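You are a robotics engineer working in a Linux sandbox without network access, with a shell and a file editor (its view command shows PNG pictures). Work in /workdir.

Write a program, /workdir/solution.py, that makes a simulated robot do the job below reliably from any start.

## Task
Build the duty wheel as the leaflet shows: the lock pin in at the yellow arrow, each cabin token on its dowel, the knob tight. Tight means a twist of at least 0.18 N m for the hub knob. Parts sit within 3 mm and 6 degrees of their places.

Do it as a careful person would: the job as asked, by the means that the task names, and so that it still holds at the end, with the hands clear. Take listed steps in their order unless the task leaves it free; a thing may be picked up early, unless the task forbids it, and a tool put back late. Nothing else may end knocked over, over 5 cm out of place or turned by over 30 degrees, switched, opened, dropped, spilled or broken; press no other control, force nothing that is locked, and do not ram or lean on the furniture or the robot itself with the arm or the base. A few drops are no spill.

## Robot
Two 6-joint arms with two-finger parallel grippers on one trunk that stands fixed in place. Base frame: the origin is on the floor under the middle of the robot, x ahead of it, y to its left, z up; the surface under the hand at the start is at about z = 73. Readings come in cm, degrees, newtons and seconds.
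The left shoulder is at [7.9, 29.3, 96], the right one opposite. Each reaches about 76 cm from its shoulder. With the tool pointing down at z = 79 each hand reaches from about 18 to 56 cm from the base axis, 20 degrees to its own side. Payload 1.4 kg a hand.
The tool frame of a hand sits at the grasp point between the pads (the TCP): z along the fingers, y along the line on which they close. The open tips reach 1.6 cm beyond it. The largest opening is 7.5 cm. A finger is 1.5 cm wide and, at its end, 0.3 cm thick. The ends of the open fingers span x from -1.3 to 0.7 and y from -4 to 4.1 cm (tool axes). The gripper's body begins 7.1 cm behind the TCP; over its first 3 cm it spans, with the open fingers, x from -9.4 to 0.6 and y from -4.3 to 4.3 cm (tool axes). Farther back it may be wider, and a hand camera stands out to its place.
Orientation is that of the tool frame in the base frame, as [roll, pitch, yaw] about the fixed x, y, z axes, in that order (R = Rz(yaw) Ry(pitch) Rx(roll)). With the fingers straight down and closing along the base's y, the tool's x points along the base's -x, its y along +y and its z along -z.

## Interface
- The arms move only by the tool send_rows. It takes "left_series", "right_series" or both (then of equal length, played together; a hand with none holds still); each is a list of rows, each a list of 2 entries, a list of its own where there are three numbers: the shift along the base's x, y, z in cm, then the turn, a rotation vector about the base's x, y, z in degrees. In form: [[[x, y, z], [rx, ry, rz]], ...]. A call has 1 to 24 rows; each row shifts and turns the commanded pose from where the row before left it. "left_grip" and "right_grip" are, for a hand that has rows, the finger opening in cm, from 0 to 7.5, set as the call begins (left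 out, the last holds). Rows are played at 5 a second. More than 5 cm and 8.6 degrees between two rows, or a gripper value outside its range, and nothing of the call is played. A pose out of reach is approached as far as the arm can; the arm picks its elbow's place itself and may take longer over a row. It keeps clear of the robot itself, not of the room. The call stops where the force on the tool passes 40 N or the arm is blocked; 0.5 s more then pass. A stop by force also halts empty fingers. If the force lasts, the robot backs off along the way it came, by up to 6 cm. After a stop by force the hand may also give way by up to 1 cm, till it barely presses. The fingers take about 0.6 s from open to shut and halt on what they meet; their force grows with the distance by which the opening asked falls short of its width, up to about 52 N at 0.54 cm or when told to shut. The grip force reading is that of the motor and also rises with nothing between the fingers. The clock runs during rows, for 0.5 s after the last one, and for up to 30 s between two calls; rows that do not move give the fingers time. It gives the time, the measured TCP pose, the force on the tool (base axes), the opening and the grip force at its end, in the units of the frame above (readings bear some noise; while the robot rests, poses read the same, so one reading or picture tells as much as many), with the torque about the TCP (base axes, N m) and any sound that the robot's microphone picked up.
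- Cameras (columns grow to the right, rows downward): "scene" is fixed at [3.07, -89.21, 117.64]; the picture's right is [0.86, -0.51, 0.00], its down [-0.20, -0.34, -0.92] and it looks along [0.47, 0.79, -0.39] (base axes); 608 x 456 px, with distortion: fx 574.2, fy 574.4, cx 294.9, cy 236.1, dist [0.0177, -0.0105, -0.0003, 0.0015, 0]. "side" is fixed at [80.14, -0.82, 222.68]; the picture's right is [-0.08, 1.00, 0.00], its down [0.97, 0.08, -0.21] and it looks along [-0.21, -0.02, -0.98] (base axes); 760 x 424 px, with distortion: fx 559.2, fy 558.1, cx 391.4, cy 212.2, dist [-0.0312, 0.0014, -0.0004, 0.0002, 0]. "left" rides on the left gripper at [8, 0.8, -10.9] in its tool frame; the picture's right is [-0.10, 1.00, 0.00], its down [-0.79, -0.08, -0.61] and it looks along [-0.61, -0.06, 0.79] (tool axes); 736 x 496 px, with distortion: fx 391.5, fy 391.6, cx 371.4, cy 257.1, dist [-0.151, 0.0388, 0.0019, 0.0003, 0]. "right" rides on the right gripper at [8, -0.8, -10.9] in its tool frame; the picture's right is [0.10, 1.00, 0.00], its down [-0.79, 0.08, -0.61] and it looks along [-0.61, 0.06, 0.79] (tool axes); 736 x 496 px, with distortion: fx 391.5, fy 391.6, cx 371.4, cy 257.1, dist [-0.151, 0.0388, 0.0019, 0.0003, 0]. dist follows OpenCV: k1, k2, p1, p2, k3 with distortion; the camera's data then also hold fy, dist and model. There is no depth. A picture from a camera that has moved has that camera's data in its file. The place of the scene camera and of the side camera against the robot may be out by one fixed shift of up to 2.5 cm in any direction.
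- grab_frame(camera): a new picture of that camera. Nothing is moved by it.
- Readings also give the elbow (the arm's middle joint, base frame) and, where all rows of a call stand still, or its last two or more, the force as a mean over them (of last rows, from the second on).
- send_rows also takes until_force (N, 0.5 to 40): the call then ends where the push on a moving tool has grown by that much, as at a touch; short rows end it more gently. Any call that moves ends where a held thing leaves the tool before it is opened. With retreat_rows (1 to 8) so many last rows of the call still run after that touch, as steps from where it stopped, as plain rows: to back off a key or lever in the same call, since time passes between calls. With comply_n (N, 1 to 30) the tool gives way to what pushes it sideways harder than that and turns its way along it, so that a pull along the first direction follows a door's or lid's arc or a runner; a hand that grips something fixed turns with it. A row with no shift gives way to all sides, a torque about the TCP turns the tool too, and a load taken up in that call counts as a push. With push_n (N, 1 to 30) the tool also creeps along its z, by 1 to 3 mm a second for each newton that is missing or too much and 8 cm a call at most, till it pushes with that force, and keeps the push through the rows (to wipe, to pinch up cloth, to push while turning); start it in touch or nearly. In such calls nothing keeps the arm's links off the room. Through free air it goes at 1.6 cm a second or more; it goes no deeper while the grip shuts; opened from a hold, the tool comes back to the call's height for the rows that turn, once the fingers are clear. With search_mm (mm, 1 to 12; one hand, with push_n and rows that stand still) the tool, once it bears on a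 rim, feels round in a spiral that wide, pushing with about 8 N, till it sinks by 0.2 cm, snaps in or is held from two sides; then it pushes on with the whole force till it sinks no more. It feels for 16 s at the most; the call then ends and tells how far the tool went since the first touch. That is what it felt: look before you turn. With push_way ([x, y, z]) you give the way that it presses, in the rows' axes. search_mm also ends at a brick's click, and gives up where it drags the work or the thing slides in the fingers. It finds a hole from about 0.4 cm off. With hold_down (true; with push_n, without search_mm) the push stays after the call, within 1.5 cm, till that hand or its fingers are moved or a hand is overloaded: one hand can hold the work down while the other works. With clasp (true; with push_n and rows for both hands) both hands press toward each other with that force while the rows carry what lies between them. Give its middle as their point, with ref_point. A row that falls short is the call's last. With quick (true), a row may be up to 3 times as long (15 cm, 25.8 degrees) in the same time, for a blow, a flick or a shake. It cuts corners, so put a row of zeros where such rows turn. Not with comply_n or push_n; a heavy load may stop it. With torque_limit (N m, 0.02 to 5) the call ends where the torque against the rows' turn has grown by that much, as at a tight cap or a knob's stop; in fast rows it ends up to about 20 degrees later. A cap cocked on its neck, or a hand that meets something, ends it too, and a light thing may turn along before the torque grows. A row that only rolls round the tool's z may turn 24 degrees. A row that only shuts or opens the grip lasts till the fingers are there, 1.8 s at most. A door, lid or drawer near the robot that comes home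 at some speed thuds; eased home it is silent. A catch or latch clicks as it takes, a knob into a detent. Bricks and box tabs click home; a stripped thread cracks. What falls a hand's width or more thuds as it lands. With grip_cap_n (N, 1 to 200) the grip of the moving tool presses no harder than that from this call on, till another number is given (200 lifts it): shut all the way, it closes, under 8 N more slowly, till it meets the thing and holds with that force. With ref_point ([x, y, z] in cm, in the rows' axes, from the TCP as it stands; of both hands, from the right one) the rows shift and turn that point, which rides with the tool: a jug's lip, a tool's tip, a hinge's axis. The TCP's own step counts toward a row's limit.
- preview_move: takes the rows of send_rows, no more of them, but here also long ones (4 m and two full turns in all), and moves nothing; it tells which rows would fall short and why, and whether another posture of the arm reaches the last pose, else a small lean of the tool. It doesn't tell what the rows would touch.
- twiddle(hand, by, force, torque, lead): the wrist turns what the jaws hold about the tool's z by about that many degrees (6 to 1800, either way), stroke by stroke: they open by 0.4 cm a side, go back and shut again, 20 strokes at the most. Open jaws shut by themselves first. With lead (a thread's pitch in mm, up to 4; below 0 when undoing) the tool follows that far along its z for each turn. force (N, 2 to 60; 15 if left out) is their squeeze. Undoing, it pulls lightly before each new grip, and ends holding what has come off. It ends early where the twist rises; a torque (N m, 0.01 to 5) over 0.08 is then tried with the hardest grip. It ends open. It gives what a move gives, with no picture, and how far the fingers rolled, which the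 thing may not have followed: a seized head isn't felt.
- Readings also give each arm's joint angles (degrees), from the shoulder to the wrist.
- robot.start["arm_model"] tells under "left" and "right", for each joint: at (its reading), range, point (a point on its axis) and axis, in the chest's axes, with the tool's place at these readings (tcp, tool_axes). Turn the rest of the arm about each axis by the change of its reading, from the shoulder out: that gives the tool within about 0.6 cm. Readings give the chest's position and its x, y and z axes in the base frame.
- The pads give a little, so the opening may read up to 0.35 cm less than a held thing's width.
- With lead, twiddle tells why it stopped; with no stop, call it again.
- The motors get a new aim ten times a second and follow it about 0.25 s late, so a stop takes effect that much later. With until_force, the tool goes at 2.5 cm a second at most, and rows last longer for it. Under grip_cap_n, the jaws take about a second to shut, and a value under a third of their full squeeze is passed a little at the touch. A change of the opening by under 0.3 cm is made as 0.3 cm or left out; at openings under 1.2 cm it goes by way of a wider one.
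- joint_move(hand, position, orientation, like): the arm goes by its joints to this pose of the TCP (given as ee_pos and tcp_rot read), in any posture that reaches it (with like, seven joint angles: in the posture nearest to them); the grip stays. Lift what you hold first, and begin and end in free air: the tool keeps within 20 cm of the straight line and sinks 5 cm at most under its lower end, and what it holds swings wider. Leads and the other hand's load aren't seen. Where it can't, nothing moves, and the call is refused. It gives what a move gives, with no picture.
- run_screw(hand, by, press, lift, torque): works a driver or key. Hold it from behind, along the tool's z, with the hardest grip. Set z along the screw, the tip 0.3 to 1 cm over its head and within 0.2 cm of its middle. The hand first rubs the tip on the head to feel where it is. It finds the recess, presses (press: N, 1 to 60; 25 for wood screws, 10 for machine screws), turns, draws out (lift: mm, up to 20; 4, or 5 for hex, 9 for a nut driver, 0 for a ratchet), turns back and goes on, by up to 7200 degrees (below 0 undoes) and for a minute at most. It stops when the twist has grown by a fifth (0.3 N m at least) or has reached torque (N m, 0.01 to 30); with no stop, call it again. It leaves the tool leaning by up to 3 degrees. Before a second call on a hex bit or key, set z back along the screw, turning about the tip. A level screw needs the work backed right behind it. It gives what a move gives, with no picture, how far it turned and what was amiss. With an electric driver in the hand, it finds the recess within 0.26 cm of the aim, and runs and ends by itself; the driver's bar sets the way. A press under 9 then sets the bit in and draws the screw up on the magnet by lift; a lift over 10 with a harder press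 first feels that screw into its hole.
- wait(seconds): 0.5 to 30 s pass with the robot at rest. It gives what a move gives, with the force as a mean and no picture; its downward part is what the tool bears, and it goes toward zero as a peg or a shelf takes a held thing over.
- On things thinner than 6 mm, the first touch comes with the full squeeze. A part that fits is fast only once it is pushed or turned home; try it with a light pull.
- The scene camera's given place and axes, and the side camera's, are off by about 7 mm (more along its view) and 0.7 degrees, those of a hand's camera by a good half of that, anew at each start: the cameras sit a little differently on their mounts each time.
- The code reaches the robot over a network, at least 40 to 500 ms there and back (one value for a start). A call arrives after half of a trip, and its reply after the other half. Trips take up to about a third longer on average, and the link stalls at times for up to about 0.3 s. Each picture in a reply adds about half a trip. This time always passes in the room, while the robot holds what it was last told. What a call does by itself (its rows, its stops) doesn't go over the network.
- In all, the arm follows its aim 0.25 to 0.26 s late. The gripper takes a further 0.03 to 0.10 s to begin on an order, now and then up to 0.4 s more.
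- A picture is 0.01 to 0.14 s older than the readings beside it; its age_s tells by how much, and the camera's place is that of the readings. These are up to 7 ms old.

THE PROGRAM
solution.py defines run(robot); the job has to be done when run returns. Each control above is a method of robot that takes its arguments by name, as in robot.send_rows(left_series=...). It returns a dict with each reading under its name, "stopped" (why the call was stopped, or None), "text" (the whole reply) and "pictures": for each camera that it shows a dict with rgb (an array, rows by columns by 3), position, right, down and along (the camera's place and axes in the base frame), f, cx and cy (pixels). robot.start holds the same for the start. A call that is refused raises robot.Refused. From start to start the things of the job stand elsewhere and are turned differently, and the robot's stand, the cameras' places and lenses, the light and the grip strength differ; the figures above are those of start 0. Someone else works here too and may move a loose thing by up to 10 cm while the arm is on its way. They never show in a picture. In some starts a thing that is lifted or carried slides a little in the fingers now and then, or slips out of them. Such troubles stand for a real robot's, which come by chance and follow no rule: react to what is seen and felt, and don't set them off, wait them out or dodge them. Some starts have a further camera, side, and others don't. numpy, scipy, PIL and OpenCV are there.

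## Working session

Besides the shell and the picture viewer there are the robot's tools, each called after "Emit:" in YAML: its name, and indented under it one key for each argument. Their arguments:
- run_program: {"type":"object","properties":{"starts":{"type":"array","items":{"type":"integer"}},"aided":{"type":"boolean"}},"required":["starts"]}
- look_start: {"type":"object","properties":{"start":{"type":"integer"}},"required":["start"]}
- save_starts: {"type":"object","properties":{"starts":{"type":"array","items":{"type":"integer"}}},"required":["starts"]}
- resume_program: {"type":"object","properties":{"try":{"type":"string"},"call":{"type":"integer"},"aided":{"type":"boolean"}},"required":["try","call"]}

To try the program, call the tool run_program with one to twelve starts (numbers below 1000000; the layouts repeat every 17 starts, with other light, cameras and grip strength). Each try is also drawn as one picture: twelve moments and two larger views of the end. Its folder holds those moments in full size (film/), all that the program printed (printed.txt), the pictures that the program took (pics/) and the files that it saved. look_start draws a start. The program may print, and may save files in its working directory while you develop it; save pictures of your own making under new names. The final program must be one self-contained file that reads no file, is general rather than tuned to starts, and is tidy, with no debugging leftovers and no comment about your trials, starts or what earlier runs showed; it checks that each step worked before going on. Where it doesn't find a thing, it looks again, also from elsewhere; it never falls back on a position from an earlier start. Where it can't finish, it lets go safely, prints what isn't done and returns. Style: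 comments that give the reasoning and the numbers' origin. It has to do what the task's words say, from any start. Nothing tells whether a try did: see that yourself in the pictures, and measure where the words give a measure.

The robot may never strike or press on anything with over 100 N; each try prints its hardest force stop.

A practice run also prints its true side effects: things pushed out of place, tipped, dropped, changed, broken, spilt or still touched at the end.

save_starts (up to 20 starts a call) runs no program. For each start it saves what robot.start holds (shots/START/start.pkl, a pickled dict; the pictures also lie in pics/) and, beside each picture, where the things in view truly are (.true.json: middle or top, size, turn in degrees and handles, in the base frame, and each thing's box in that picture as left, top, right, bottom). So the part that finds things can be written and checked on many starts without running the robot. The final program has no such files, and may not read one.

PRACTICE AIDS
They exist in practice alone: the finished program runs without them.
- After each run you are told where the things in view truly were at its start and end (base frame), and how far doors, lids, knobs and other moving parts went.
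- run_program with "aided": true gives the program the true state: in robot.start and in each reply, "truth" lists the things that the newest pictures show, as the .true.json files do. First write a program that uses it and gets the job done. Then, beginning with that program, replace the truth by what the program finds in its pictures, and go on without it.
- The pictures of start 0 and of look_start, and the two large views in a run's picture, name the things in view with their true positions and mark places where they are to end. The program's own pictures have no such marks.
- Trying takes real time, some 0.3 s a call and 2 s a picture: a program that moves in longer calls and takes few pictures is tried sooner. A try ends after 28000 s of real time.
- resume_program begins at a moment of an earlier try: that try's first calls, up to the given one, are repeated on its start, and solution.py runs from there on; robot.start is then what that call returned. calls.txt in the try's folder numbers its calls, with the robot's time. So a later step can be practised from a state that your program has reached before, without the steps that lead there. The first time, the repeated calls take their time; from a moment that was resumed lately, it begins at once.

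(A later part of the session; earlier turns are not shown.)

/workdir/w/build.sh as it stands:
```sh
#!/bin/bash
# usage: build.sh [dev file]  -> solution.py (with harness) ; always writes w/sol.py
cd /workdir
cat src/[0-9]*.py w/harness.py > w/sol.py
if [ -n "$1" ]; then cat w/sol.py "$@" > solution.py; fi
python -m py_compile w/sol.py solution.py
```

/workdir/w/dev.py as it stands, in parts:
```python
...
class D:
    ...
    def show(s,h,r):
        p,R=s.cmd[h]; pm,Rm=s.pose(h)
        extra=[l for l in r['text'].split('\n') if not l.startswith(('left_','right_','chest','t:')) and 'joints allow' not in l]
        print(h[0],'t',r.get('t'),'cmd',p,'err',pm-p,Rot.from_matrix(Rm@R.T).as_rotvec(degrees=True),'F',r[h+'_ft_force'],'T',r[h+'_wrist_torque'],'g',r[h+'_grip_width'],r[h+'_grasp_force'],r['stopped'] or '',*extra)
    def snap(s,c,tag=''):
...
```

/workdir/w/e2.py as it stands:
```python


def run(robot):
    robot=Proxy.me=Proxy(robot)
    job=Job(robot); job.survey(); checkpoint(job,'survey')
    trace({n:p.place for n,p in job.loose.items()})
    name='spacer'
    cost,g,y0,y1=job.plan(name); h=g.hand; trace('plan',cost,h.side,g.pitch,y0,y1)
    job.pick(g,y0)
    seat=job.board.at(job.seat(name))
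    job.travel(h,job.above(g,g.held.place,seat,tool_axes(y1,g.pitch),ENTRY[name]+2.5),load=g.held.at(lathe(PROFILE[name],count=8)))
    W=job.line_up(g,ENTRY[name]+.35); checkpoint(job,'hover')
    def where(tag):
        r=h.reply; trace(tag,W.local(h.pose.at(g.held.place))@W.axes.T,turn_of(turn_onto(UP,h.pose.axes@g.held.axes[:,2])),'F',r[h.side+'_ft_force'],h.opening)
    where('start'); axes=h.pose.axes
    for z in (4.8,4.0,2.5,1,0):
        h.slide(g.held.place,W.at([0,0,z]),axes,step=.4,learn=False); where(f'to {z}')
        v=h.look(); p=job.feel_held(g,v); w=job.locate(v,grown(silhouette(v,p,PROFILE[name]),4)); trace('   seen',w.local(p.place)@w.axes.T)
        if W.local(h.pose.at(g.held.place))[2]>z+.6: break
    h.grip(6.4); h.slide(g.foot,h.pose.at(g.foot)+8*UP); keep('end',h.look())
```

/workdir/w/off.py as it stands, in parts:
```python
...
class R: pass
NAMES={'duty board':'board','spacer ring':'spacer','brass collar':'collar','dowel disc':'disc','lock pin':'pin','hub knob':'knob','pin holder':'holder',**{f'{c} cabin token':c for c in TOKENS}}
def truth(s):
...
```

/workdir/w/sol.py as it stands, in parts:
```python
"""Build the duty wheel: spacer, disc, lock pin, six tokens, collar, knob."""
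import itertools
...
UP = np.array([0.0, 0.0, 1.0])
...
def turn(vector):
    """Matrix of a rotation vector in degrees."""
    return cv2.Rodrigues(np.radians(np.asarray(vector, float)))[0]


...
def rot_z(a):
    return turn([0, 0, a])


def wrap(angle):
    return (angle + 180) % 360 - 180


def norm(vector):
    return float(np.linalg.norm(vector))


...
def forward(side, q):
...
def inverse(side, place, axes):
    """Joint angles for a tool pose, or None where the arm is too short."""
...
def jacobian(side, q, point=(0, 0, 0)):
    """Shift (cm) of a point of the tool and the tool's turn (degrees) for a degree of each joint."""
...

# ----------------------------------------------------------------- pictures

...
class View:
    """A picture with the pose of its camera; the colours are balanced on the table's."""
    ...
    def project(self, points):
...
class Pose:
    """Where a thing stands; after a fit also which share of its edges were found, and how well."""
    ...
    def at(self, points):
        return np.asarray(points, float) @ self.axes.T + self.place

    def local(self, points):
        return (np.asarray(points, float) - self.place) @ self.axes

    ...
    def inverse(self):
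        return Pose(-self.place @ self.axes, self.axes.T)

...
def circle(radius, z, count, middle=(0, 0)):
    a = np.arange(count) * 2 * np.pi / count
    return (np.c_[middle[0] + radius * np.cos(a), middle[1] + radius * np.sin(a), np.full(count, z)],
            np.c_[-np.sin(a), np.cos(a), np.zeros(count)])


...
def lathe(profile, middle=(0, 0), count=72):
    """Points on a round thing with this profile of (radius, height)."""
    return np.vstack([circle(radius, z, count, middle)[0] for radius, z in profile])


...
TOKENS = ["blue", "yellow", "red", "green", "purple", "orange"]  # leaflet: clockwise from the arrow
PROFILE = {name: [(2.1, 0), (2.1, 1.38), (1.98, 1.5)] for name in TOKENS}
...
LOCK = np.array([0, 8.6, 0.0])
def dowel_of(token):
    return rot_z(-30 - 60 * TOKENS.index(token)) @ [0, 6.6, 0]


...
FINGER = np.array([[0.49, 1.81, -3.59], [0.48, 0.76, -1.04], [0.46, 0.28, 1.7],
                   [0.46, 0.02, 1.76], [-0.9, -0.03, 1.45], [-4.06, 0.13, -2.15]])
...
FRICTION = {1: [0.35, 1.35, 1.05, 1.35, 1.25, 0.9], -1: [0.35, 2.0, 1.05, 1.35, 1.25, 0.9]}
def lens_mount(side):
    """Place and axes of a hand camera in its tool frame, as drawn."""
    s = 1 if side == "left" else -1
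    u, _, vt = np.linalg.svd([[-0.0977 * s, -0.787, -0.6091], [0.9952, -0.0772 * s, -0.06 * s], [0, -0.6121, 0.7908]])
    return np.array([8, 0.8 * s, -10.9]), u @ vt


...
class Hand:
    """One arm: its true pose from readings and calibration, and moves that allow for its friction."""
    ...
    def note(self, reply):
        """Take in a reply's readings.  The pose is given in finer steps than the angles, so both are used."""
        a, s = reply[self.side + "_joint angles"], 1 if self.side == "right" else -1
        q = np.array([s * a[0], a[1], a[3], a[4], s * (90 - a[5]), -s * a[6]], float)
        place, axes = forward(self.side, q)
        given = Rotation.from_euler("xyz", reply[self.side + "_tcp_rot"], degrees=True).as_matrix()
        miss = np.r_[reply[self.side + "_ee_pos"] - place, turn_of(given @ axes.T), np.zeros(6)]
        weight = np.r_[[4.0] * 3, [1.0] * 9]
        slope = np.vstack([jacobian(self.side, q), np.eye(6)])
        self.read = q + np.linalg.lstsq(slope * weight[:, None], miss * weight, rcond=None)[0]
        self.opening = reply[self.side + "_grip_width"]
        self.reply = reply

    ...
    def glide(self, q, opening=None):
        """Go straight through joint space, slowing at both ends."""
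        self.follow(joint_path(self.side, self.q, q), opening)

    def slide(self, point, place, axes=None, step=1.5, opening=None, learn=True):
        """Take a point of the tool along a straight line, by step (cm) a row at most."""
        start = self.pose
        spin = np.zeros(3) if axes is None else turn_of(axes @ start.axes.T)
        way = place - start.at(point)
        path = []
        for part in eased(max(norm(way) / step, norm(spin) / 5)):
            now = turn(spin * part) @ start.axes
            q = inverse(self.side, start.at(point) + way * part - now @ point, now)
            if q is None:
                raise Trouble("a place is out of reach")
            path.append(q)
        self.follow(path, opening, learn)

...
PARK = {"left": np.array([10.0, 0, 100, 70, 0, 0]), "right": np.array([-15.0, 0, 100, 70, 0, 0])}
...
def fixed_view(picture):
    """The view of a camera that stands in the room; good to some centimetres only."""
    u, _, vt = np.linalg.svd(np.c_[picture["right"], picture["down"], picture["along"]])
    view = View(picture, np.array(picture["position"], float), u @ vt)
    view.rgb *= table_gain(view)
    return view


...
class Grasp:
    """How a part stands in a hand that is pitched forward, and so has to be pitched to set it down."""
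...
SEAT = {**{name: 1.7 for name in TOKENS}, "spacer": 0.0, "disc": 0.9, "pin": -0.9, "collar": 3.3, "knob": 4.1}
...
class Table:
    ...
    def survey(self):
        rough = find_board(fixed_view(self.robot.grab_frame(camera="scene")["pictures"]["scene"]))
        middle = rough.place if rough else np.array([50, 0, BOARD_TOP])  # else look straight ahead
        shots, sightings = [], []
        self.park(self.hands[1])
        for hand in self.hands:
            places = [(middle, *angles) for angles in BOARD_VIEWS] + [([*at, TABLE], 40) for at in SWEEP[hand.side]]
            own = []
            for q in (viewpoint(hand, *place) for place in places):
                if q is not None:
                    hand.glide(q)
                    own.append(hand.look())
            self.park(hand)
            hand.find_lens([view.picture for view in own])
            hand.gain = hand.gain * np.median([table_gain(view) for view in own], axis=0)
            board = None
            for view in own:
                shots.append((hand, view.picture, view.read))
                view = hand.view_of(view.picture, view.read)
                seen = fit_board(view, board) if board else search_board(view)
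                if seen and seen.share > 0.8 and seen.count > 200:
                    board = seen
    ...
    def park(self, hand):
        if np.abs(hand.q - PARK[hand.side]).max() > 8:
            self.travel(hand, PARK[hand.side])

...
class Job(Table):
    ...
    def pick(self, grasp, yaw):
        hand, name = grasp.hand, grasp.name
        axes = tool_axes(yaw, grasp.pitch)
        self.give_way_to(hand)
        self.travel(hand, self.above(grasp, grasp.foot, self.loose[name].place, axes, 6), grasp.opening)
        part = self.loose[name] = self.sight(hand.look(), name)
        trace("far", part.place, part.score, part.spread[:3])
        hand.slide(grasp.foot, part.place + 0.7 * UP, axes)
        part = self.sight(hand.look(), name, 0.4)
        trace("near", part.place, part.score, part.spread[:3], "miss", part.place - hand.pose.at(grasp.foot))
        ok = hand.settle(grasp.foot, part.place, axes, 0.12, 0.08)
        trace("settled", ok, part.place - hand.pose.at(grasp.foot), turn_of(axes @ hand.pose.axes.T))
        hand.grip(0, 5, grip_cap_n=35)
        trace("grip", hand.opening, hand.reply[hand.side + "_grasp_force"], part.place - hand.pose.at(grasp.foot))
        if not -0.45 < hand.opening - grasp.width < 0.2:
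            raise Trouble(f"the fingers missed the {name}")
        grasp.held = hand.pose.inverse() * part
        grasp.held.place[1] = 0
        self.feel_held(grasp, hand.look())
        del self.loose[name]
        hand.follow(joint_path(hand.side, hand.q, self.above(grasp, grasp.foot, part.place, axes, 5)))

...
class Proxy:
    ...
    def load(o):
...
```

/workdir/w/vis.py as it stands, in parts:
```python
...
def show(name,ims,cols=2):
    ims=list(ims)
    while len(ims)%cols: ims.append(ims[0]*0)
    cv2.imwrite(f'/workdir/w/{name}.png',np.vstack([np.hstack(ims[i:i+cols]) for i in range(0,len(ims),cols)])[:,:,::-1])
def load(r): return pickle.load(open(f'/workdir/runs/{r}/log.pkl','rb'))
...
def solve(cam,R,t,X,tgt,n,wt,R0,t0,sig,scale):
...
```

```bash
cd /workdir; python - <<'E'
s=open('src/70_job.py').read()
s=s.replace("        self.park(self.hands[1])\n","        self.hands[1].glide(PARK[\"right\"])\n").replace("            self.park(hand)\n            hand.find_lens","            hand.glide(PARK[hand.side])\n            hand.find_lens")
open('src/70_job.py','w').write(s)
E
cat > w/mock.py <<'E'
"""Crude stand-in for the robot, only for catching logic errors offline."""
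import sys,os,runpy,pickle,json,glob,time
import numpy as np, cv2
sys.path.insert(0,'/workdir/w')
import sol as S
from sol import Pose,forward,inverse,turn,turn_of,rot_z,lathe,PROFILE,TOKENS,UP,Rotation,norm,wrap
NAMES={'duty board':'board','spacer ring':'spacer','brass collar':'collar','dowel disc':'disc','lock pin':'pin','hub knob':'knob','pin holder':'holder',**{f'{c} cabin token':c for c in TOKENS}}
RGB=dict(blue=(35,55,100),yellow=(170,130,15),red=(130,28,18),green=(35,90,38),purple=(75,40,85),orange=(170,75,12),spacer=(38,30,22),knob=(36,30,24),collar=(90,52,8),pin=(140,32,24))
class Refused(Exception): pass
class Mock:
    Refused=Refused
    def __init__(s,n,trouble=0):
        s.rng=np.random.default_rng(n); s.st=pickle.load(open(f'/workdir/shots/{n%17}/start.pkl','rb')); s.P={}; s.t=0; s.trouble=trouble; s.events=[]
        for f in glob.glob(f'/workdir/shots/{n%17}/pics/*.true.json'):
            for t in json.load(open(f))['things']: s.P[NAMES[t['name']]]=Pose([*t['centre'][:2],t['foot_top_z'][0]],rot_z(t['yaw']))
        s.P['board'].place[2]=74.2; s.first={k:Pose(v.place,v.axes) for k,v in s.P.items()}; s.A={}; s.turns=0
        class R: start=s.st
        for h in('left','right'):
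            q=S.Hand(R,h).read; s.A[h]=dict(q=q,cmd=forward(h,q),off=s.rng.normal(0,1,6),w=7.5,held=None,lens=S.lens_mount(h)[0]+s.rng.normal(0,.3,3))
        s.start={**s.reply(),'pictures':{c:s.picture(c) for c in('scene','left','right')}}
    def tool(s,h,q=None): return Pose(*forward(h,(s.A[h]['q'] if q is None else q)+s.A[h]['off']))
    def reply(s):
        r=dict(stopped=None,text='',t=s.t)
        for h,a in s.A.items():
            q=a['q']; g=1 if h=='right' else -1; p,R=forward(h,q)
            r.update({h+'_ee_pos':p.round(2).tolist(),h+'_tcp_rot':Rotation.from_matrix(R).as_euler('xyz',degrees=True).round(1).tolist(),h+'_joint angles':np.round([g*q[0],q[1],0,q[2],q[3],90-g*q[4],-g*q[5]],1).tolist(),
                h+'_grip_width':round(a['w'],2),h+'_grasp_force':35. if a['held'] or a['w']<.1 else 0.,h+'_ft_force':[0,0,0],h+'_wrist_torque':[0,0,0],h+'_mean force':[0,0,0]})
        return r
    def on(s,n): return norm(s.P[n].place[:2]-s.P['board'].place[:2])<.3 and s.P[n].place[2]<79.4
    def support(s,n,p):
        B=s.P['board']; D=s.P['disc']; d=norm(p[:2]-B.place[:2]); top=74.2+.9*(n!='spacer' and s.on('spacer'))
        if n in TOKENS or n=='pin':
            if norm(p[:2]-D.place[:2])<10:
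                for peg in ([D.at(S.dowel_of(k)) for k in TOKENS] if n!='pin' else [D.at(S.LOCK)]):
                    e=norm(p[:2]-peg[:2]); inside=s.P[n].place[2]<D.place[2]+(1.6 if n!='pin' else .7)
                    if e<.14 or (inside and e<.9):
                        if n!='pin': return D.place[2]+.8,peg
                        return (73.3 if norm(p[:2]-B.at(S.LOCK)[:2])<.3 else 74.2),peg
                    if e<2.3 and n!='pin': return D.place[2]+1.68,None
                return D.place[2]+.8,None
        elif d<.16 or (s.P[n].place[2]<79.35 and d<.9):
            z=dict(spacer=74.2,disc=top,collar=77.5,knob=max(79.25-.15*s.turns/360,78.3))[n]; return z,B.place
        elif d<PROFILE[n][0][0]+.3: return 79.45,None
        return (74.2 if np.abs(B.local(p)[:2]).max()<15 else 73.),None
    def gap(s,h,q):
        a=s.A[h]; T=s.tool(h,q); g=T.at(S.FINGER[3]*[1,0,1])[2]-73
        if a['held']:
            n,H=a['held']; p=T.at(H.place); g=min(g,p[2]-s.support(n,p)[0])
        return g
    def step(s,h):
        a=s.A[h]; qc=inverse(h,*a['cmd'])
        if qc is None: s.events.append('out of reach'); return
        e=qc-a['q']; d=np.where(e>0,S.FRICTION[1],S.FRICTION[-1])*s.rng.normal(1,.04,6)
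        m=np.sign(e)*np.maximum(np.abs(e)-d,0); q=a['q']+m*np.where(np.abs(m)>1,.9,.6); g0=s.gap(h,a['q'])
        for _ in range(3):
            g=s.gap(h,q)
            if g>=min(g0,0)-1e-3 or g<-3: break
            J=S.jacobian(h,q+a['off'],S.TIP); q=q+np.linalg.solve(J+1e-6*np.eye(6),[0,0,min(g0,0)-g,0,0,0])
        a['q']=q
        if a['held']:
            n,H=a['held']; new=s.tool(h)*H
            if n=='knob' and s.on('knob'):
                dy=wrap(s.P[n].yaw-new.yaw)
                if s.turns+dy>2280 and dy>0: s.events.append('knob tight'); a['held']=(n,s.tool(h).inverse()*Pose(new.place,s.P[n].axes)); return
                s.turns+=dy
            s.P[n]=new
            if s.trouble and new.place[2]>77 and not s.on(n) and s.rng.random()<.002*s.trouble:
                if s.rng.random()<.4: s.events.append('drop '+n); s.drop(h); a['w']=0
                else: s.events.append('slip '+n); H.place+=s.rng.normal(0,.25,3)*[1,0,1]
    def drop(s,h):
        n,_=s.A[h]['held']; s.A[h]['held']=None; p=s.P[n].place.copy(); z,peg=s.support(n,p)
        if peg is not None: p[:2]=peg[:2]
        s.P[n]=Pose([*p[:2],z],rot_z(s.P[n].yaw))
    def grip(s,h,w):
        a=s.A[h]; T=s.tool(h)
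        if a['held']:
            if w>a['w']+.1: s.drop(h); a['w']=w
            return
        for n,P in s.P.items():
            if n in('board','holder'): continue
            W=S.Grasp.SIZES[n][0]; lo,hi={'disc':(.8,2.4),'pin':(2.6,5.5)}.get(n,(0,PROFILE[n][-1][1])); tip=T.at(S.TIP); c=T.local([*P.place[:2],tip[2]])
            if w<W<a['w']+.1 and abs(c[0])<1 and abs(c[2]-1.6)<1 and abs(c[1])<(a['w']-W)/2+.15 and lo-.1<tip[2]-P.place[2]<hi+.2:
                H=T.inverse()*P; H.place[1]-=c[1]; a['held']=(n,H); a['w']=W-.1; s.P[n]=T*H; return
        a['w']=w
    def send_rows(s,**k):
        for h in s.A:
            rows=k.get(h+'_series')
            if rows is None: continue
            if not 1<=len(rows)<=24 or any(norm(r[0])>5 or norm(r[1])>8.6 for r in rows): raise Refused('rows')
            if h+'_grip' in k: s.grip(h,k[h+'_grip'])
            a=s.A[h]
            for d,w in rows: a['cmd']=(a['cmd'][0]+d,turn(w)@a['cmd'][1]); s.step(h)
            s.step(h); s.step(h); s.step(h); n=len(rows)
        s.t+=n/5+.8
        return s.reply()
    def wait(s,seconds): s.t+=seconds; return s.reply()
    def grab_frame(s,camera): s.t+=.4; return dict(pictures={camera:s.picture(camera)},t=s.t)
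    def picture(s,c):
        pic=dict(s.st['pictures'][c]); h,w=pic['rgb'].shape[:2]
        if c=='scene': v=S.View(pic,np.array(pic['position']),np.c_[pic['right'],pic['down'],pic['along']])
        else: T=s.tool(c); v=S.View(pic,T.at(s.A[c]['lens']),T.axes@S.lens_mount(c)[1])
        im=np.zeros((h*2,w*2,3),np.uint8); im[:]=(125,100,65)
        def poly(X,col,hull=True,dense=1):
            X=np.array(X,float)
            if dense>1: X=np.vstack([np.linspace(a,b,dense,endpoint=False) for a,b in zip(X,np.roll(X,-1,0))])
            z=(X-v.place)@v.axes[:,2]; X=X[z>.8]
            if len(X)<3: return
            p=np.int32((v.project(X)*2+.5)*16)
            cv2.fillPoly(im,[cv2.convexHull(p) if hull else p],col,cv2.LINE_8,4)
        B=s.P['board']; F=s.first['board'].place; sq=np.array([[15,15,0],[-15,15,0],[-15,-15,0],[15,-15,0.]]); x=F[0]+21
        poly([[x,F[1]-21,73],[x,F[1]+21,73],[x+14,F[1]+21,99],[x+14,F[1]-21,99]],(190,185,175),False,20)
        for a,b in zip(sq,np.roll(sq,-1,0)): poly(B.at([a,b,b-[0,0,1.2],a-[0,0,1.2]]),(25,38,30),False,30)
        poly(B.at(sq),(45,65,52),False,30); poly(B.at([[0,10.42,0],[1.8,14.38,0],[-1.8,14.38,0]]),(190,145,25))
        for k in range(6):
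            Q=rot_z(60*k); poly(B.at(S.circle(.6,0,16,(Q@S.LOCK)[:2])[0]),(18,22,18))
            if k: poly(B.at(np.array([[.08,10.26,0],[.08,14.6,0],[-.08,14.6,0],[-.08,10.26,0]])@Q.T),(190,180,150))
        items=[]
        def add(X,col,extra=(),bias=0): items.append((norm(X.mean(0)-v.place)+bias,X,col,extra))
        D=s.P['disc']
        if s.on('spacer') and s.P['spacer'].place[2]<74.5: poly(s.P['spacer'].at(lathe(PROFILE['spacer'])),RGB['spacer'])
        top=max([0]+[s.P[n].place[2]+dz-74.2 for n,dz in(('spacer',.9),('disc',2.4),('collar',.8),('knob',2.2)) if s.on(n)])
        def disc():
            for a in range(0,360,5): poly(D.at([rot_z(a+d)@[10,0,z] for d in(0,5) for z in(0,.8)]),(95,85,68))
            poly(D.at(S.circle(10,.8,180)[0]),(205,180,140),False); poly(D.at(S.circle(1.04,.8,24,S.LOCK[:2])[0]),(160,40,30)); poly(D.at(S.circle(.6,.8,24,S.LOCK[:2])[0]),(50,45,35))
            for n in TOKENS: poly(D.at(lathe(S.DOWEL,S.dowel_of(n)[:2])),(160,115,70))
            add(D.at(lathe(S.HUB)),(170,120,72),[(D.at(S.circle(.54,2.4,20)[0]),(40,28,15))],1)
        if D.place[2]<78: disc()
        if top<5.2 and D.place[2]<78: add(B.at(lathe([(.45,top),(.4,5.25)])),(70,80,65),bias=-1)
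        for n,P in s.P.items():
            if n=='holder': add(P.at([[x,y,z] for x in(-3,3) for y in(-2.5,2.5) for z in(0,3.2)]),(62,32,16),bias=3)
            elif n in RGB and not(n=='spacer' and s.on(n) and P.place[2]<74.5):
                add(P.at(lathe(PROFILE[n])),RGB[n],[(P.at(S.circle(.54,PROFILE[n][-1][1],20)[0]),(20,16,10))] if n in('spacer','collar') else ())
                if n=='pin' and P.place[2]+2.5>(D.place[2]+.8 if norm(P.place[:2]-D.place[:2])<10 else 0): add(P.at(lathe([(.45,max(0,D.place[2]+.8-P.place[2]) if norm(P.place[:2]-D.place[:2])<10 else 0),(.45,2.6)])),(85,72,50),bias=3)
        if D.place[2]>=78:
            for _,X,col,ex in sorted(items,key=lambda i:-i[0]): poly(X,col)
            items.clear(); disc()
        for _,X,col,ex in sorted(items,key=lambda i:-i[0]):
            poly(X,col)
            for e in ex: poly(*e)
        if c!='scene':
            C=np.vstack([S.FINGER[::-1],[[.4,2.6,-4.8],[.4,2.7,-6.5],[.4,-.1,-6.5],[-8,0,-6.5]]])
            for g in(1,-1):
                for idx in([1,2,3,4],[0,1,4,5,8],[0,5,6,7,8,9]): poly(T.at((C+[0,s.A[c]['w']/2,0])*[1,g,1])[idx],(40,38,38))
            im[2*int(v.project(T.at([.4,0,-5.6]))[1]):]=(40,38,38)
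        pic['rgb']=np.uint8((cv2.resize(im,(w,h),interpolation=cv2.INTER_AREA)+s.rng.normal(0,1.5,(h,w,3))).clip(0,255)); return pic
    def report(s):
        B=s.P['board']; bad=[]
        for n in S.ORDER:
            want=np.r_[(S.dowel_of(n) if n in TOKENS else S.LOCK if n=='pin' else np.zeros(3))[:2],S.SEAT[n]]
            if norm(B.local(s.P[n].place)-want)>.3: bad.append(n)
        ev={e:s.events.count(e) for e in s.events}
        return f't={s.t:.0f} not placed: {bad} events {ev}'
if __name__=='__main__':
    tr=int(os.environ.get('TR',0))
    for n in map(int,sys.argv[1:]):
        os.makedirs(f'/tmp/mock/{n}',exist_ok=True); os.chdir(f'/tmp/mock/{n}'); os.system('rm -rf dbg'); m=Mock(n,tr); t=time.time()
        runpy.run_path('/workdir/solution.py')['run'](m); print(n,m.report(),f'real {time.time()-t:.0f}s',flush=True)
E
w/build.sh w/e2.py; python w/mock.py 2; cut -c1-200 /tmp/mock/2/trace.txt
```

```text
[40 68s] calibration 14 [0.02 0.03 0.01 0.03 0.03 0.03] [52.46 -5.99 74.2 ] -90.00Traceback (most recent call last):
  File "/workdir/w/mock.py", line 157, in <module>
    runpy.run_path('/workdir/solution.py')['run'](m); print(n,m.report(),f'real {time.time()-t:.0f}s',flush=True)
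    ~~~~~~~~~~~~~~~~~~~~~~~~~~~~~~~~~~~~~~~~~~~~~^^^
  File "/workdir/solution.py", line 1266, in run
    job=Job(robot); job.survey(); checkpoint(job,'survey')
                    ~~~~~~~~~~^^
  File "/workdir/solution.py", line 997, in survey
    self.map_table(views)
    ~~~~~~~~~~~~~~^^^^^^^
  File "/workdir/solution.py", line 1028, in map_table
    self.leaflet = Solid(cells, TABLE + 27, taper=0.3)  # it leans back
                   ~~~~~^^^^^^^^^^^^^^^^^^^^^^^^^^^^^^
  File "/workdir/solution.py", line 872, in __init__
    hull = cv2.convexHull(np.float32(corners)[:, :2])[:, 0].astype(float)
           ~~~~~~~~~~~~~~^^^^^^^^^^^^^^^^^^^^^^^^^^^^
cv2.error: OpenCV(4.12.0) /io/opencv/modules/imgproc/src/convhull.cpp:143: error: (-215:Assertion failed) total >= 0 && (depth == CV_32F || depth == CV_32S) in function 'convexHull'
```

```bash
cd /workdir; sed -i 's/cv2.convexHull(np.float32(corners)\[:, :2\])/cv2.convexHull(np.float32(corners)[:, :2].copy())/' src/60_plan.py; w/build.sh w/e2.py; python w/mock.py 2; cut -c1-200 /tmp/mock/2/trace.txt
```

```text
2 t=107 not placed: ['disc', 'pin', 'blue', 'yellow', 'red', 'green', 'purple', 'orange', 'collar', 'knob'] events {} real 10s
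[40 68s] calibration 14 [0.02 0.03 0.01 0.03 0.03 0.03] [52.46 -5.99 74.2 ] -90.00
[40 68s] CHECKPOINT survey
[40 68s] {'spacer': array([57.47, 21.3 , 73.18]), 'disc': array([ 42.89, -39.87,  73.08]), 'pin': array([ 62.18, -23.29,  73.15]), 'blue': array([27.21, 20.68, 73.26]), 'yellow': array([48.52, 16.93, 
[40 68s] plan 1.79 left 25 -9.59 -37.76
[42 72s] far [57.51 21.3  73.04] 1.00 [0.01 0.   0.02]
[44 75s] near [57.52 21.3  73.  ] 1.00 [0.01 0.   0.01] miss [ 0.02  0.01 -0.79]
[46 77s] settled True [-0.08  0.03 -0.07] [-0.02  0.11  0.06]
[47 79s] grip 4.90 35.00 [-0.08  0.03 -0.07]
[48 80s] held [0.11 0.   0.04] up [ 0.02  0.01 -0.01] 1.00 121 [0.02 0.01 0.01 0.13 0.13 1.23]
[51 85s] held [0.11 0.01 0.02] up [-0.28 -0.08  0.13] 1.00 120 [0.01 0.01 0.01 0.14 0.14 1.25]
[51 85s] line [ 0.44 -0.37 -2.07] lean 0.33 wheel [52.45 -5.99 74.17] 0.04 1.00 192 [0.01 0.01 0.01]
[53 89s] settle True 1 [-0.03 -0.   -0.1 ] [-0.38  0.28  1.09]
[54 89s] held [0.1  0.   0.04] up [ 0.03  0.01 -0.01] 1.00 121 [0.01 0.01 0.01 0.13 0.13 1.23]
[54 89s] line [-0.03  0.02 -0.08] lean 0.19 wheel [52.45 -5.99 74.18] 0.02 1.00 190 [0.01 0.01 0.01]
[54 89s] CHECKPOINT hover
[54 89s] start [ 0.03 -0.02  5.68] [ 0.21 -0.01  0.  ] F [0, 0, 0] 4.90
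[55 91s] to 4.8 [ 0.   -0.01  4.83] [ 0.2  -0.02  0.  ] F [0, 0, 0] 4.90
[56 92s] held [0.1  0.   0.04] up [ 0.03  0.   -0.01] 1.00 121 [0.01 0.01 0.01 0.13 0.13 1.23]
[56 92s]    seen [ 0.01 -0.01  4.83]
[57 94s] to 4.0 [ 0.03 -0.03  4.11] [ 0.13 -0.11  0.  ] F [0, 0, 0] 4.90
[58 94s] held [0.11 0.   0.04] up [ 0.02  0.01 -0.01] 1.00 121 [0.01 0.01 0.01 0.13 0.13 1.23]
[58 94s]    seen [ 0.04 -0.02  4.11]
[59 97s] to 2.5 [ 0.02 -0.01  2.54] [ 0.18 -0.06  0.  ] F [0, 0, 0] 4.90
[60 97s] held [0.11 0.   0.04] up [ 0.01  0.01 -0.  ] 0.92 111 [0.01 0.01 0.01 0.14 0.14 1.24]
[60 97s]    seen [ 0.02 -0.02  2.55]
[61 100s] to 1 [ 0.03 -0.02  1.03] [ 0.19 -0.08  0.  ] F [0, 0, 0] 4.90
[62 100s] held [0.1  0.   0.04] up [ 0.03  0.   -0.01] 0.92 110 [0.01 0.01 0.01 0.14 0.14 1.24]
[62 100s]    seen [ 0.02 -0.02  1.04]
[63 102s] to 0 [ 0.01 -0.01  0.02] [ 0.18 -0.05  0.  ] F [0, 0, 0] 4.90
[64 103s] held [0.1  0.   0.04] up [ 0.02 -0.02 -0.01] 0.92 110 [0.01 0.01 0.01 0.14 0.14 1.24]
[64 103s]    seen [ 0.01 -0.02  0.02]
```

Emit:
run_program:
  starts: [2,7,9]

```text
start 2: the program crashed; ended at 77 s after 42 calls; force stops 0; side effects: none; picture: runs/011_start2/film.png
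truly, at the start (base frame, cm): duty board middle [52.5, -6.0, 76.2], turned -90.0 degrees; spacer ring middle [57.6, 21.3, 73.4], turned 173.0 degrees; brass collar middle [64.7, 15.9, 73.4], turned 176.0 degrees; dowel disc middle [42.9, -39.9, 74.2], turned -119.0 degrees; lock pin middle [62.4, -23.4, 75.7], turned -3.0 degrees; blue cabin token middle [27.0, 21.1, 73.7], turned 122.0 degrees; yellow cabin token middle [48.7, 17.1, 73.7], turned -90.0 degrees; red cabin token middle [24.7, 31.1, 73.7], turned -136.0 degrees; green cabin token middle [30.1, 11.8, 73.7], turned -118.0 degrees; purple cabin token middle [51.7, 37.3, 73.7], turned -148.0 degrees; orange cabin token middle [39.4, 30.6, 73.7], turned 54.0 degrees; hub knob middle [61.9, 37.4, 74.1], turned -34.0 degrees; pin holder middle [62.5, -28.0, 74.6], turned -90.0 degrees
truly, at the end (base frame, cm): duty board middle [52.5, -6.0, 76.2], turned -90.0 degrees; spacer ring middle [57.6, 21.3, 73.4], turned 173.0 degrees; brass collar middle [64.7, 15.9, 73.4], turned 176.0 degrees; dowel disc middle [42.9, -39.9, 74.2], turned -119.0 degrees; lock pin middle [62.4, -23.4, 75.7], turned -3.0 degrees; blue cabin token middle [27.0, 21.1, 73.7], turned 122.0 degrees; yellow cabin token middle [48.7, 17.1, 73.7], turned -90.0 degrees; red cabin token middle [24.7, 31.1, 73.7], turned -136.0 degrees; green cabin token middle [30.1, 11.8, 73.7], turned -118.0 degrees; purple cabin token middle [51.7, 37.3, 73.7], turned -148.0 degrees; orange cabin token middle [39.4, 30.6, 73.7], turned 54.0 degrees; hub knob middle [61.9, 37.4, 74.1], turned -34.0 degrees; leaflet middle [82.5, -0.8, 86.3], turned -87.0 degrees; pin holder middle [62.5, -28.0, 74.6], turned -90.0 degrees
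Traceback (most recent call last):
  File "solution.py", line 1270, in run
    job.pick(g,y0)
    ~~~~~~~~^^^^^^
  File "solution.py", line 1152, in pick
    part = self.loose[name] = self.sight(hand.look(), name)
                              ~~~~~~~~~~^^^^^^^^^^^^^^^^^^^
  File "solution.py", line 1144, in sight
    raise Trouble(f"the {name} is not where it was")
<run_path>.Trouble: the spacer is not where it was

start 7: the program crashed; ended at 71 s after 44 calls; force stops 0; side effects: none; picture: runs/011_start7/film.png
truly, at the start (base frame, cm): duty board middle [47.7, 5.2, 76.2], turned -1.0 degrees; spacer ring middle [61.4, 30.1, 73.4], turned 75.0 degrees; brass collar middle [40.0, 27.4, 73.4], turned 3.0 degrees; dowel disc middle [27.6, -29.8, 74.2], turned 31.0 degrees; lock pin middle [56.9, -17.4, 75.7], turned 80.0 degrees; blue cabin token middle [39.1, 38.2, 73.7], turned -91.0 degrees; yellow cabin token middle [47.3, 26.2, 73.7], turned -97.0 degrees; red cabin token middle [37.9, 46.9, 73.7], turned 121.0 degrees; green cabin token middle [26.4, 23.6, 73.7], turned -66.0 degrees; purple cabin token middle [49.1, 49.1, 73.7], turned -73.0 degrees; orange cabin token middle [51.1, 37.4, 73.7], turned -102.0 degrees; hub knob middle [56.5, 45.4, 74.1], turned 49.0 degrees; pin holder middle [62.5, -18.0, 74.6], turned -90.0 degrees
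truly, at the end (base frame, cm): duty board middle [47.7, 5.2, 76.2], turned -1.0 degrees; spacer ring middle [61.4, 30.1, 73.4], turned 75.0 degrees; brass collar middle [40.0, 27.4, 73.4], turned 3.0 degrees; dowel disc middle [27.6, -29.8, 74.2], turned 31.0 degrees; lock pin middle [56.9, -17.4, 75.7], turned 80.0 degrees; blue cabin token middle [39.1, 38.2, 73.7], turned -91.0 degrees; yellow cabin token middle [47.3, 26.2, 73.7], turned -97.0 degrees; red cabin token middle [37.9, 46.9, 73.7], turned 121.0 degrees; green cabin token middle [26.4, 23.6, 73.7], turned -66.0 degrees; hub knob middle [56.5, 45.4, 74.1], turned 49.0 degrees; leaflet middle [82.1, 9.9, 86.3], turned -92.0 degrees; pin holder middle [62.5, -18.0, 74.6], turned -90.0 degrees
Traceback (most recent call last):
  File "solution.py", line 1270, in run
    job.pick(g,y0)
    ~~~~~~~~^^^^^^
  File "solution.py", line 1155, in pick
    part = self.sight(hand.look(), name, 0.4)
  File "solution.py", line 1144, in sight
    raise Trouble(f"the {name} is not where it was")
<run_path>.Trouble: the spacer is not where it was

start 9: the program crashed; ended at 69 s after 44 calls; force stops 0; side effects: none; picture: runs/011_start9/film.png
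truly, at the start (base frame, cm): duty board middle [52.4, -1.6, 76.2], turned -88.0 degrees; spacer ring middle [56.2, 26.1, 73.4], turned 134.0 degrees; brass collar middle [66.7, 19.3, 73.4], turned -75.0 degrees; dowel disc middle [35.8, -35.4, 74.2], turned 102.0 degrees; lock pin middle [59.5, -26.4, 76.3], turned -15.0 degrees; blue cabin token middle [31.2, 24.0, 73.7], turned -81.0 degrees; yellow cabin token middle [46.2, 21.7, 73.7], turned 117.0 degrees; red cabin token middle [20.9, 38.7, 73.7], turned -81.0 degrees; green cabin token middle [24.1, 4.8, 73.7], turned -141.0 degrees; purple cabin token middle [56.1, 40.2, 73.7], turned -147.0 degrees; orange cabin token middle [43.2, 30.1, 73.7], turned -40.0 degrees; hub knob middle [64.7, 26.8, 74.1], turned -92.0 degrees; pin holder middle [55.7, -25.1, 74.6], turned -69.0 degrees
truly, at the end (base frame, cm): duty board middle [52.4, -1.6, 76.2], turned -88.0 degrees; spacer ring middle [56.2, 26.1, 73.4], turned 134.0 degrees; brass collar middle [66.7, 19.3, 73.4], turned -75.0 degrees; dowel disc middle [35.8, -35.4, 74.2], turned 102.0 degrees; lock pin middle [59.5, -26.4, 76.3], turned -15.0 degrees; blue cabin token middle [31.2, 24.0, 73.7], turned -81.0 degrees; yellow cabin token middle [46.2, 21.7, 73.7], turned 117.0 degrees; red cabin token middle [20.9, 38.7, 73.7], turned -81.0 degrees; green cabin token middle [24.1, 4.8, 73.7], turned -141.0 degrees; purple cabin token middle [56.1, 40.2, 73.7], turned -147.0 degrees; orange cabin token middle [43.2, 30.1, 73.7], turned -40.0 degrees; hub knob middle [64.7, 26.8, 74.1], turned -92.0 degrees; pin holder middle [55.7, -25.1, 74.6], turned -69.0 degrees; leaflet middle [82.5, -5.9, 86.3], turned -93.0 degrees
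Traceback (most recent call last):
  File "solution.py", line 1270, in run
    job.pick(g,y0)
    ~~~~~~~~^^^^^^
  File "solution.py", line 1155, in pick
    part = self.sight(hand.look(), name, 0.4)
  File "solution.py", line 1144, in sight
    raise Trouble(f"the {name} is not where it was")
<run_path>.Trouble: the spacer is not where it was
```

```bash
cd /workdir; for s in 2 7; do cut -c1-170 runs/011_start$s/trace.txt; echo; done; grep -v held runs/011_start9/trace.txt | cut -c1-170
```

```text
[40 69s] calibration 14 [0.09 0.09 0.1  0.19 0.23 0.25] [52.2  -6.33 74.2 ] -90.68
[40 69s] CHECKPOINT survey
[40 69s] {'spacer': array([58.18, 21.19, 72.82]), 'disc': array([ 41.55, -40.41,  72.64]), 'pin': array([ 62.05, -24.3 ,  72.41]), 'blue': array([26.82, 21.58, 72.86]), '
[40 69s] plan 1.79 left 25 -9.59 -38.17

[40 61s] calibration 13 [0.06 0.08 0.11 0.21 0.09 0.19] [47.26  4.71 74.2 ] -1.43
[40 61s] CHECKPOINT survey
[40 61s] {'spacer': array([61.17, 29.91, 72.22]), 'pin': array([ 56.34, -18.64,  72.46]), 'blue': array([38.82, 37.59, 72.68]), 'yellow': array([46.97, 25.6 , 72.99]), 'r
[40 61s] plan 1.40 left 15 -0.09 -31.51
[42 68s] far [61.4  29.42 72.67] 0.67 [0.02 0.   0.02]

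[40 60s] calibration 14 [0.1  0.14 0.09 0.2  0.25 0.18] [52.25 -2.12 74.2 ] -88.38
[40 60s] CHECKPOINT survey
[40 60s] {'spacer': array([56.54, 25.58, 72.5 ]), 'disc': array([ 34.88, -36.05,  72.61]), 'pin': array([ 59.56, -27.42,  73.05]), 'blue': array([31.01, 23.96, 72.88]), '
[40 60s] plan 1.57 left 20 -5.00 -34.78
[42 67s] far [56.43 25.39 72.57] 0.79 [0.01 0.   0.02]
```

```bash
cd /workdir; cat > w/mont.py <<'E'
import sys,cv2,numpy as np,glob
# mont.py cols scale crop(x0,y0,x1,y1|-) files...
cols=int(sys.argv[1]); k=float(sys.argv[2]); c=None if sys.argv[3]=='-' else list(map(int,sys.argv[3].split(',')))
ims=[]
for f in sys.argv[4:]:
    im=cv2.imread(f)
    if c: im=im[c[1]:c[3],c[0]:c[2]]
    im=cv2.resize(im,None,fx=k,fy=k,interpolation=cv2.INTER_CUBIC if k>1 else cv2.INTER_AREA)
    if ims: im=cv2.resize(im,ims[0].shape[1::-1])
    cv2.putText(im,f.split('start')[-1].replace('/dbg','').replace('/pics',''),(3,12),0,.45,(255,255,255)); ims.append(im)
while len(ims)%cols: ims.append(ims[0]*0)
cv2.imwrite('/workdir/w/a.png',np.vstack([np.hstack(ims[i:i+cols]) for i in range(0,len(ims),cols)]))
E
python w/mont.py 3 1.2 170,0,570,330 runs/011_start*/dbg/*.jpg
```

```text
(no output)
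```

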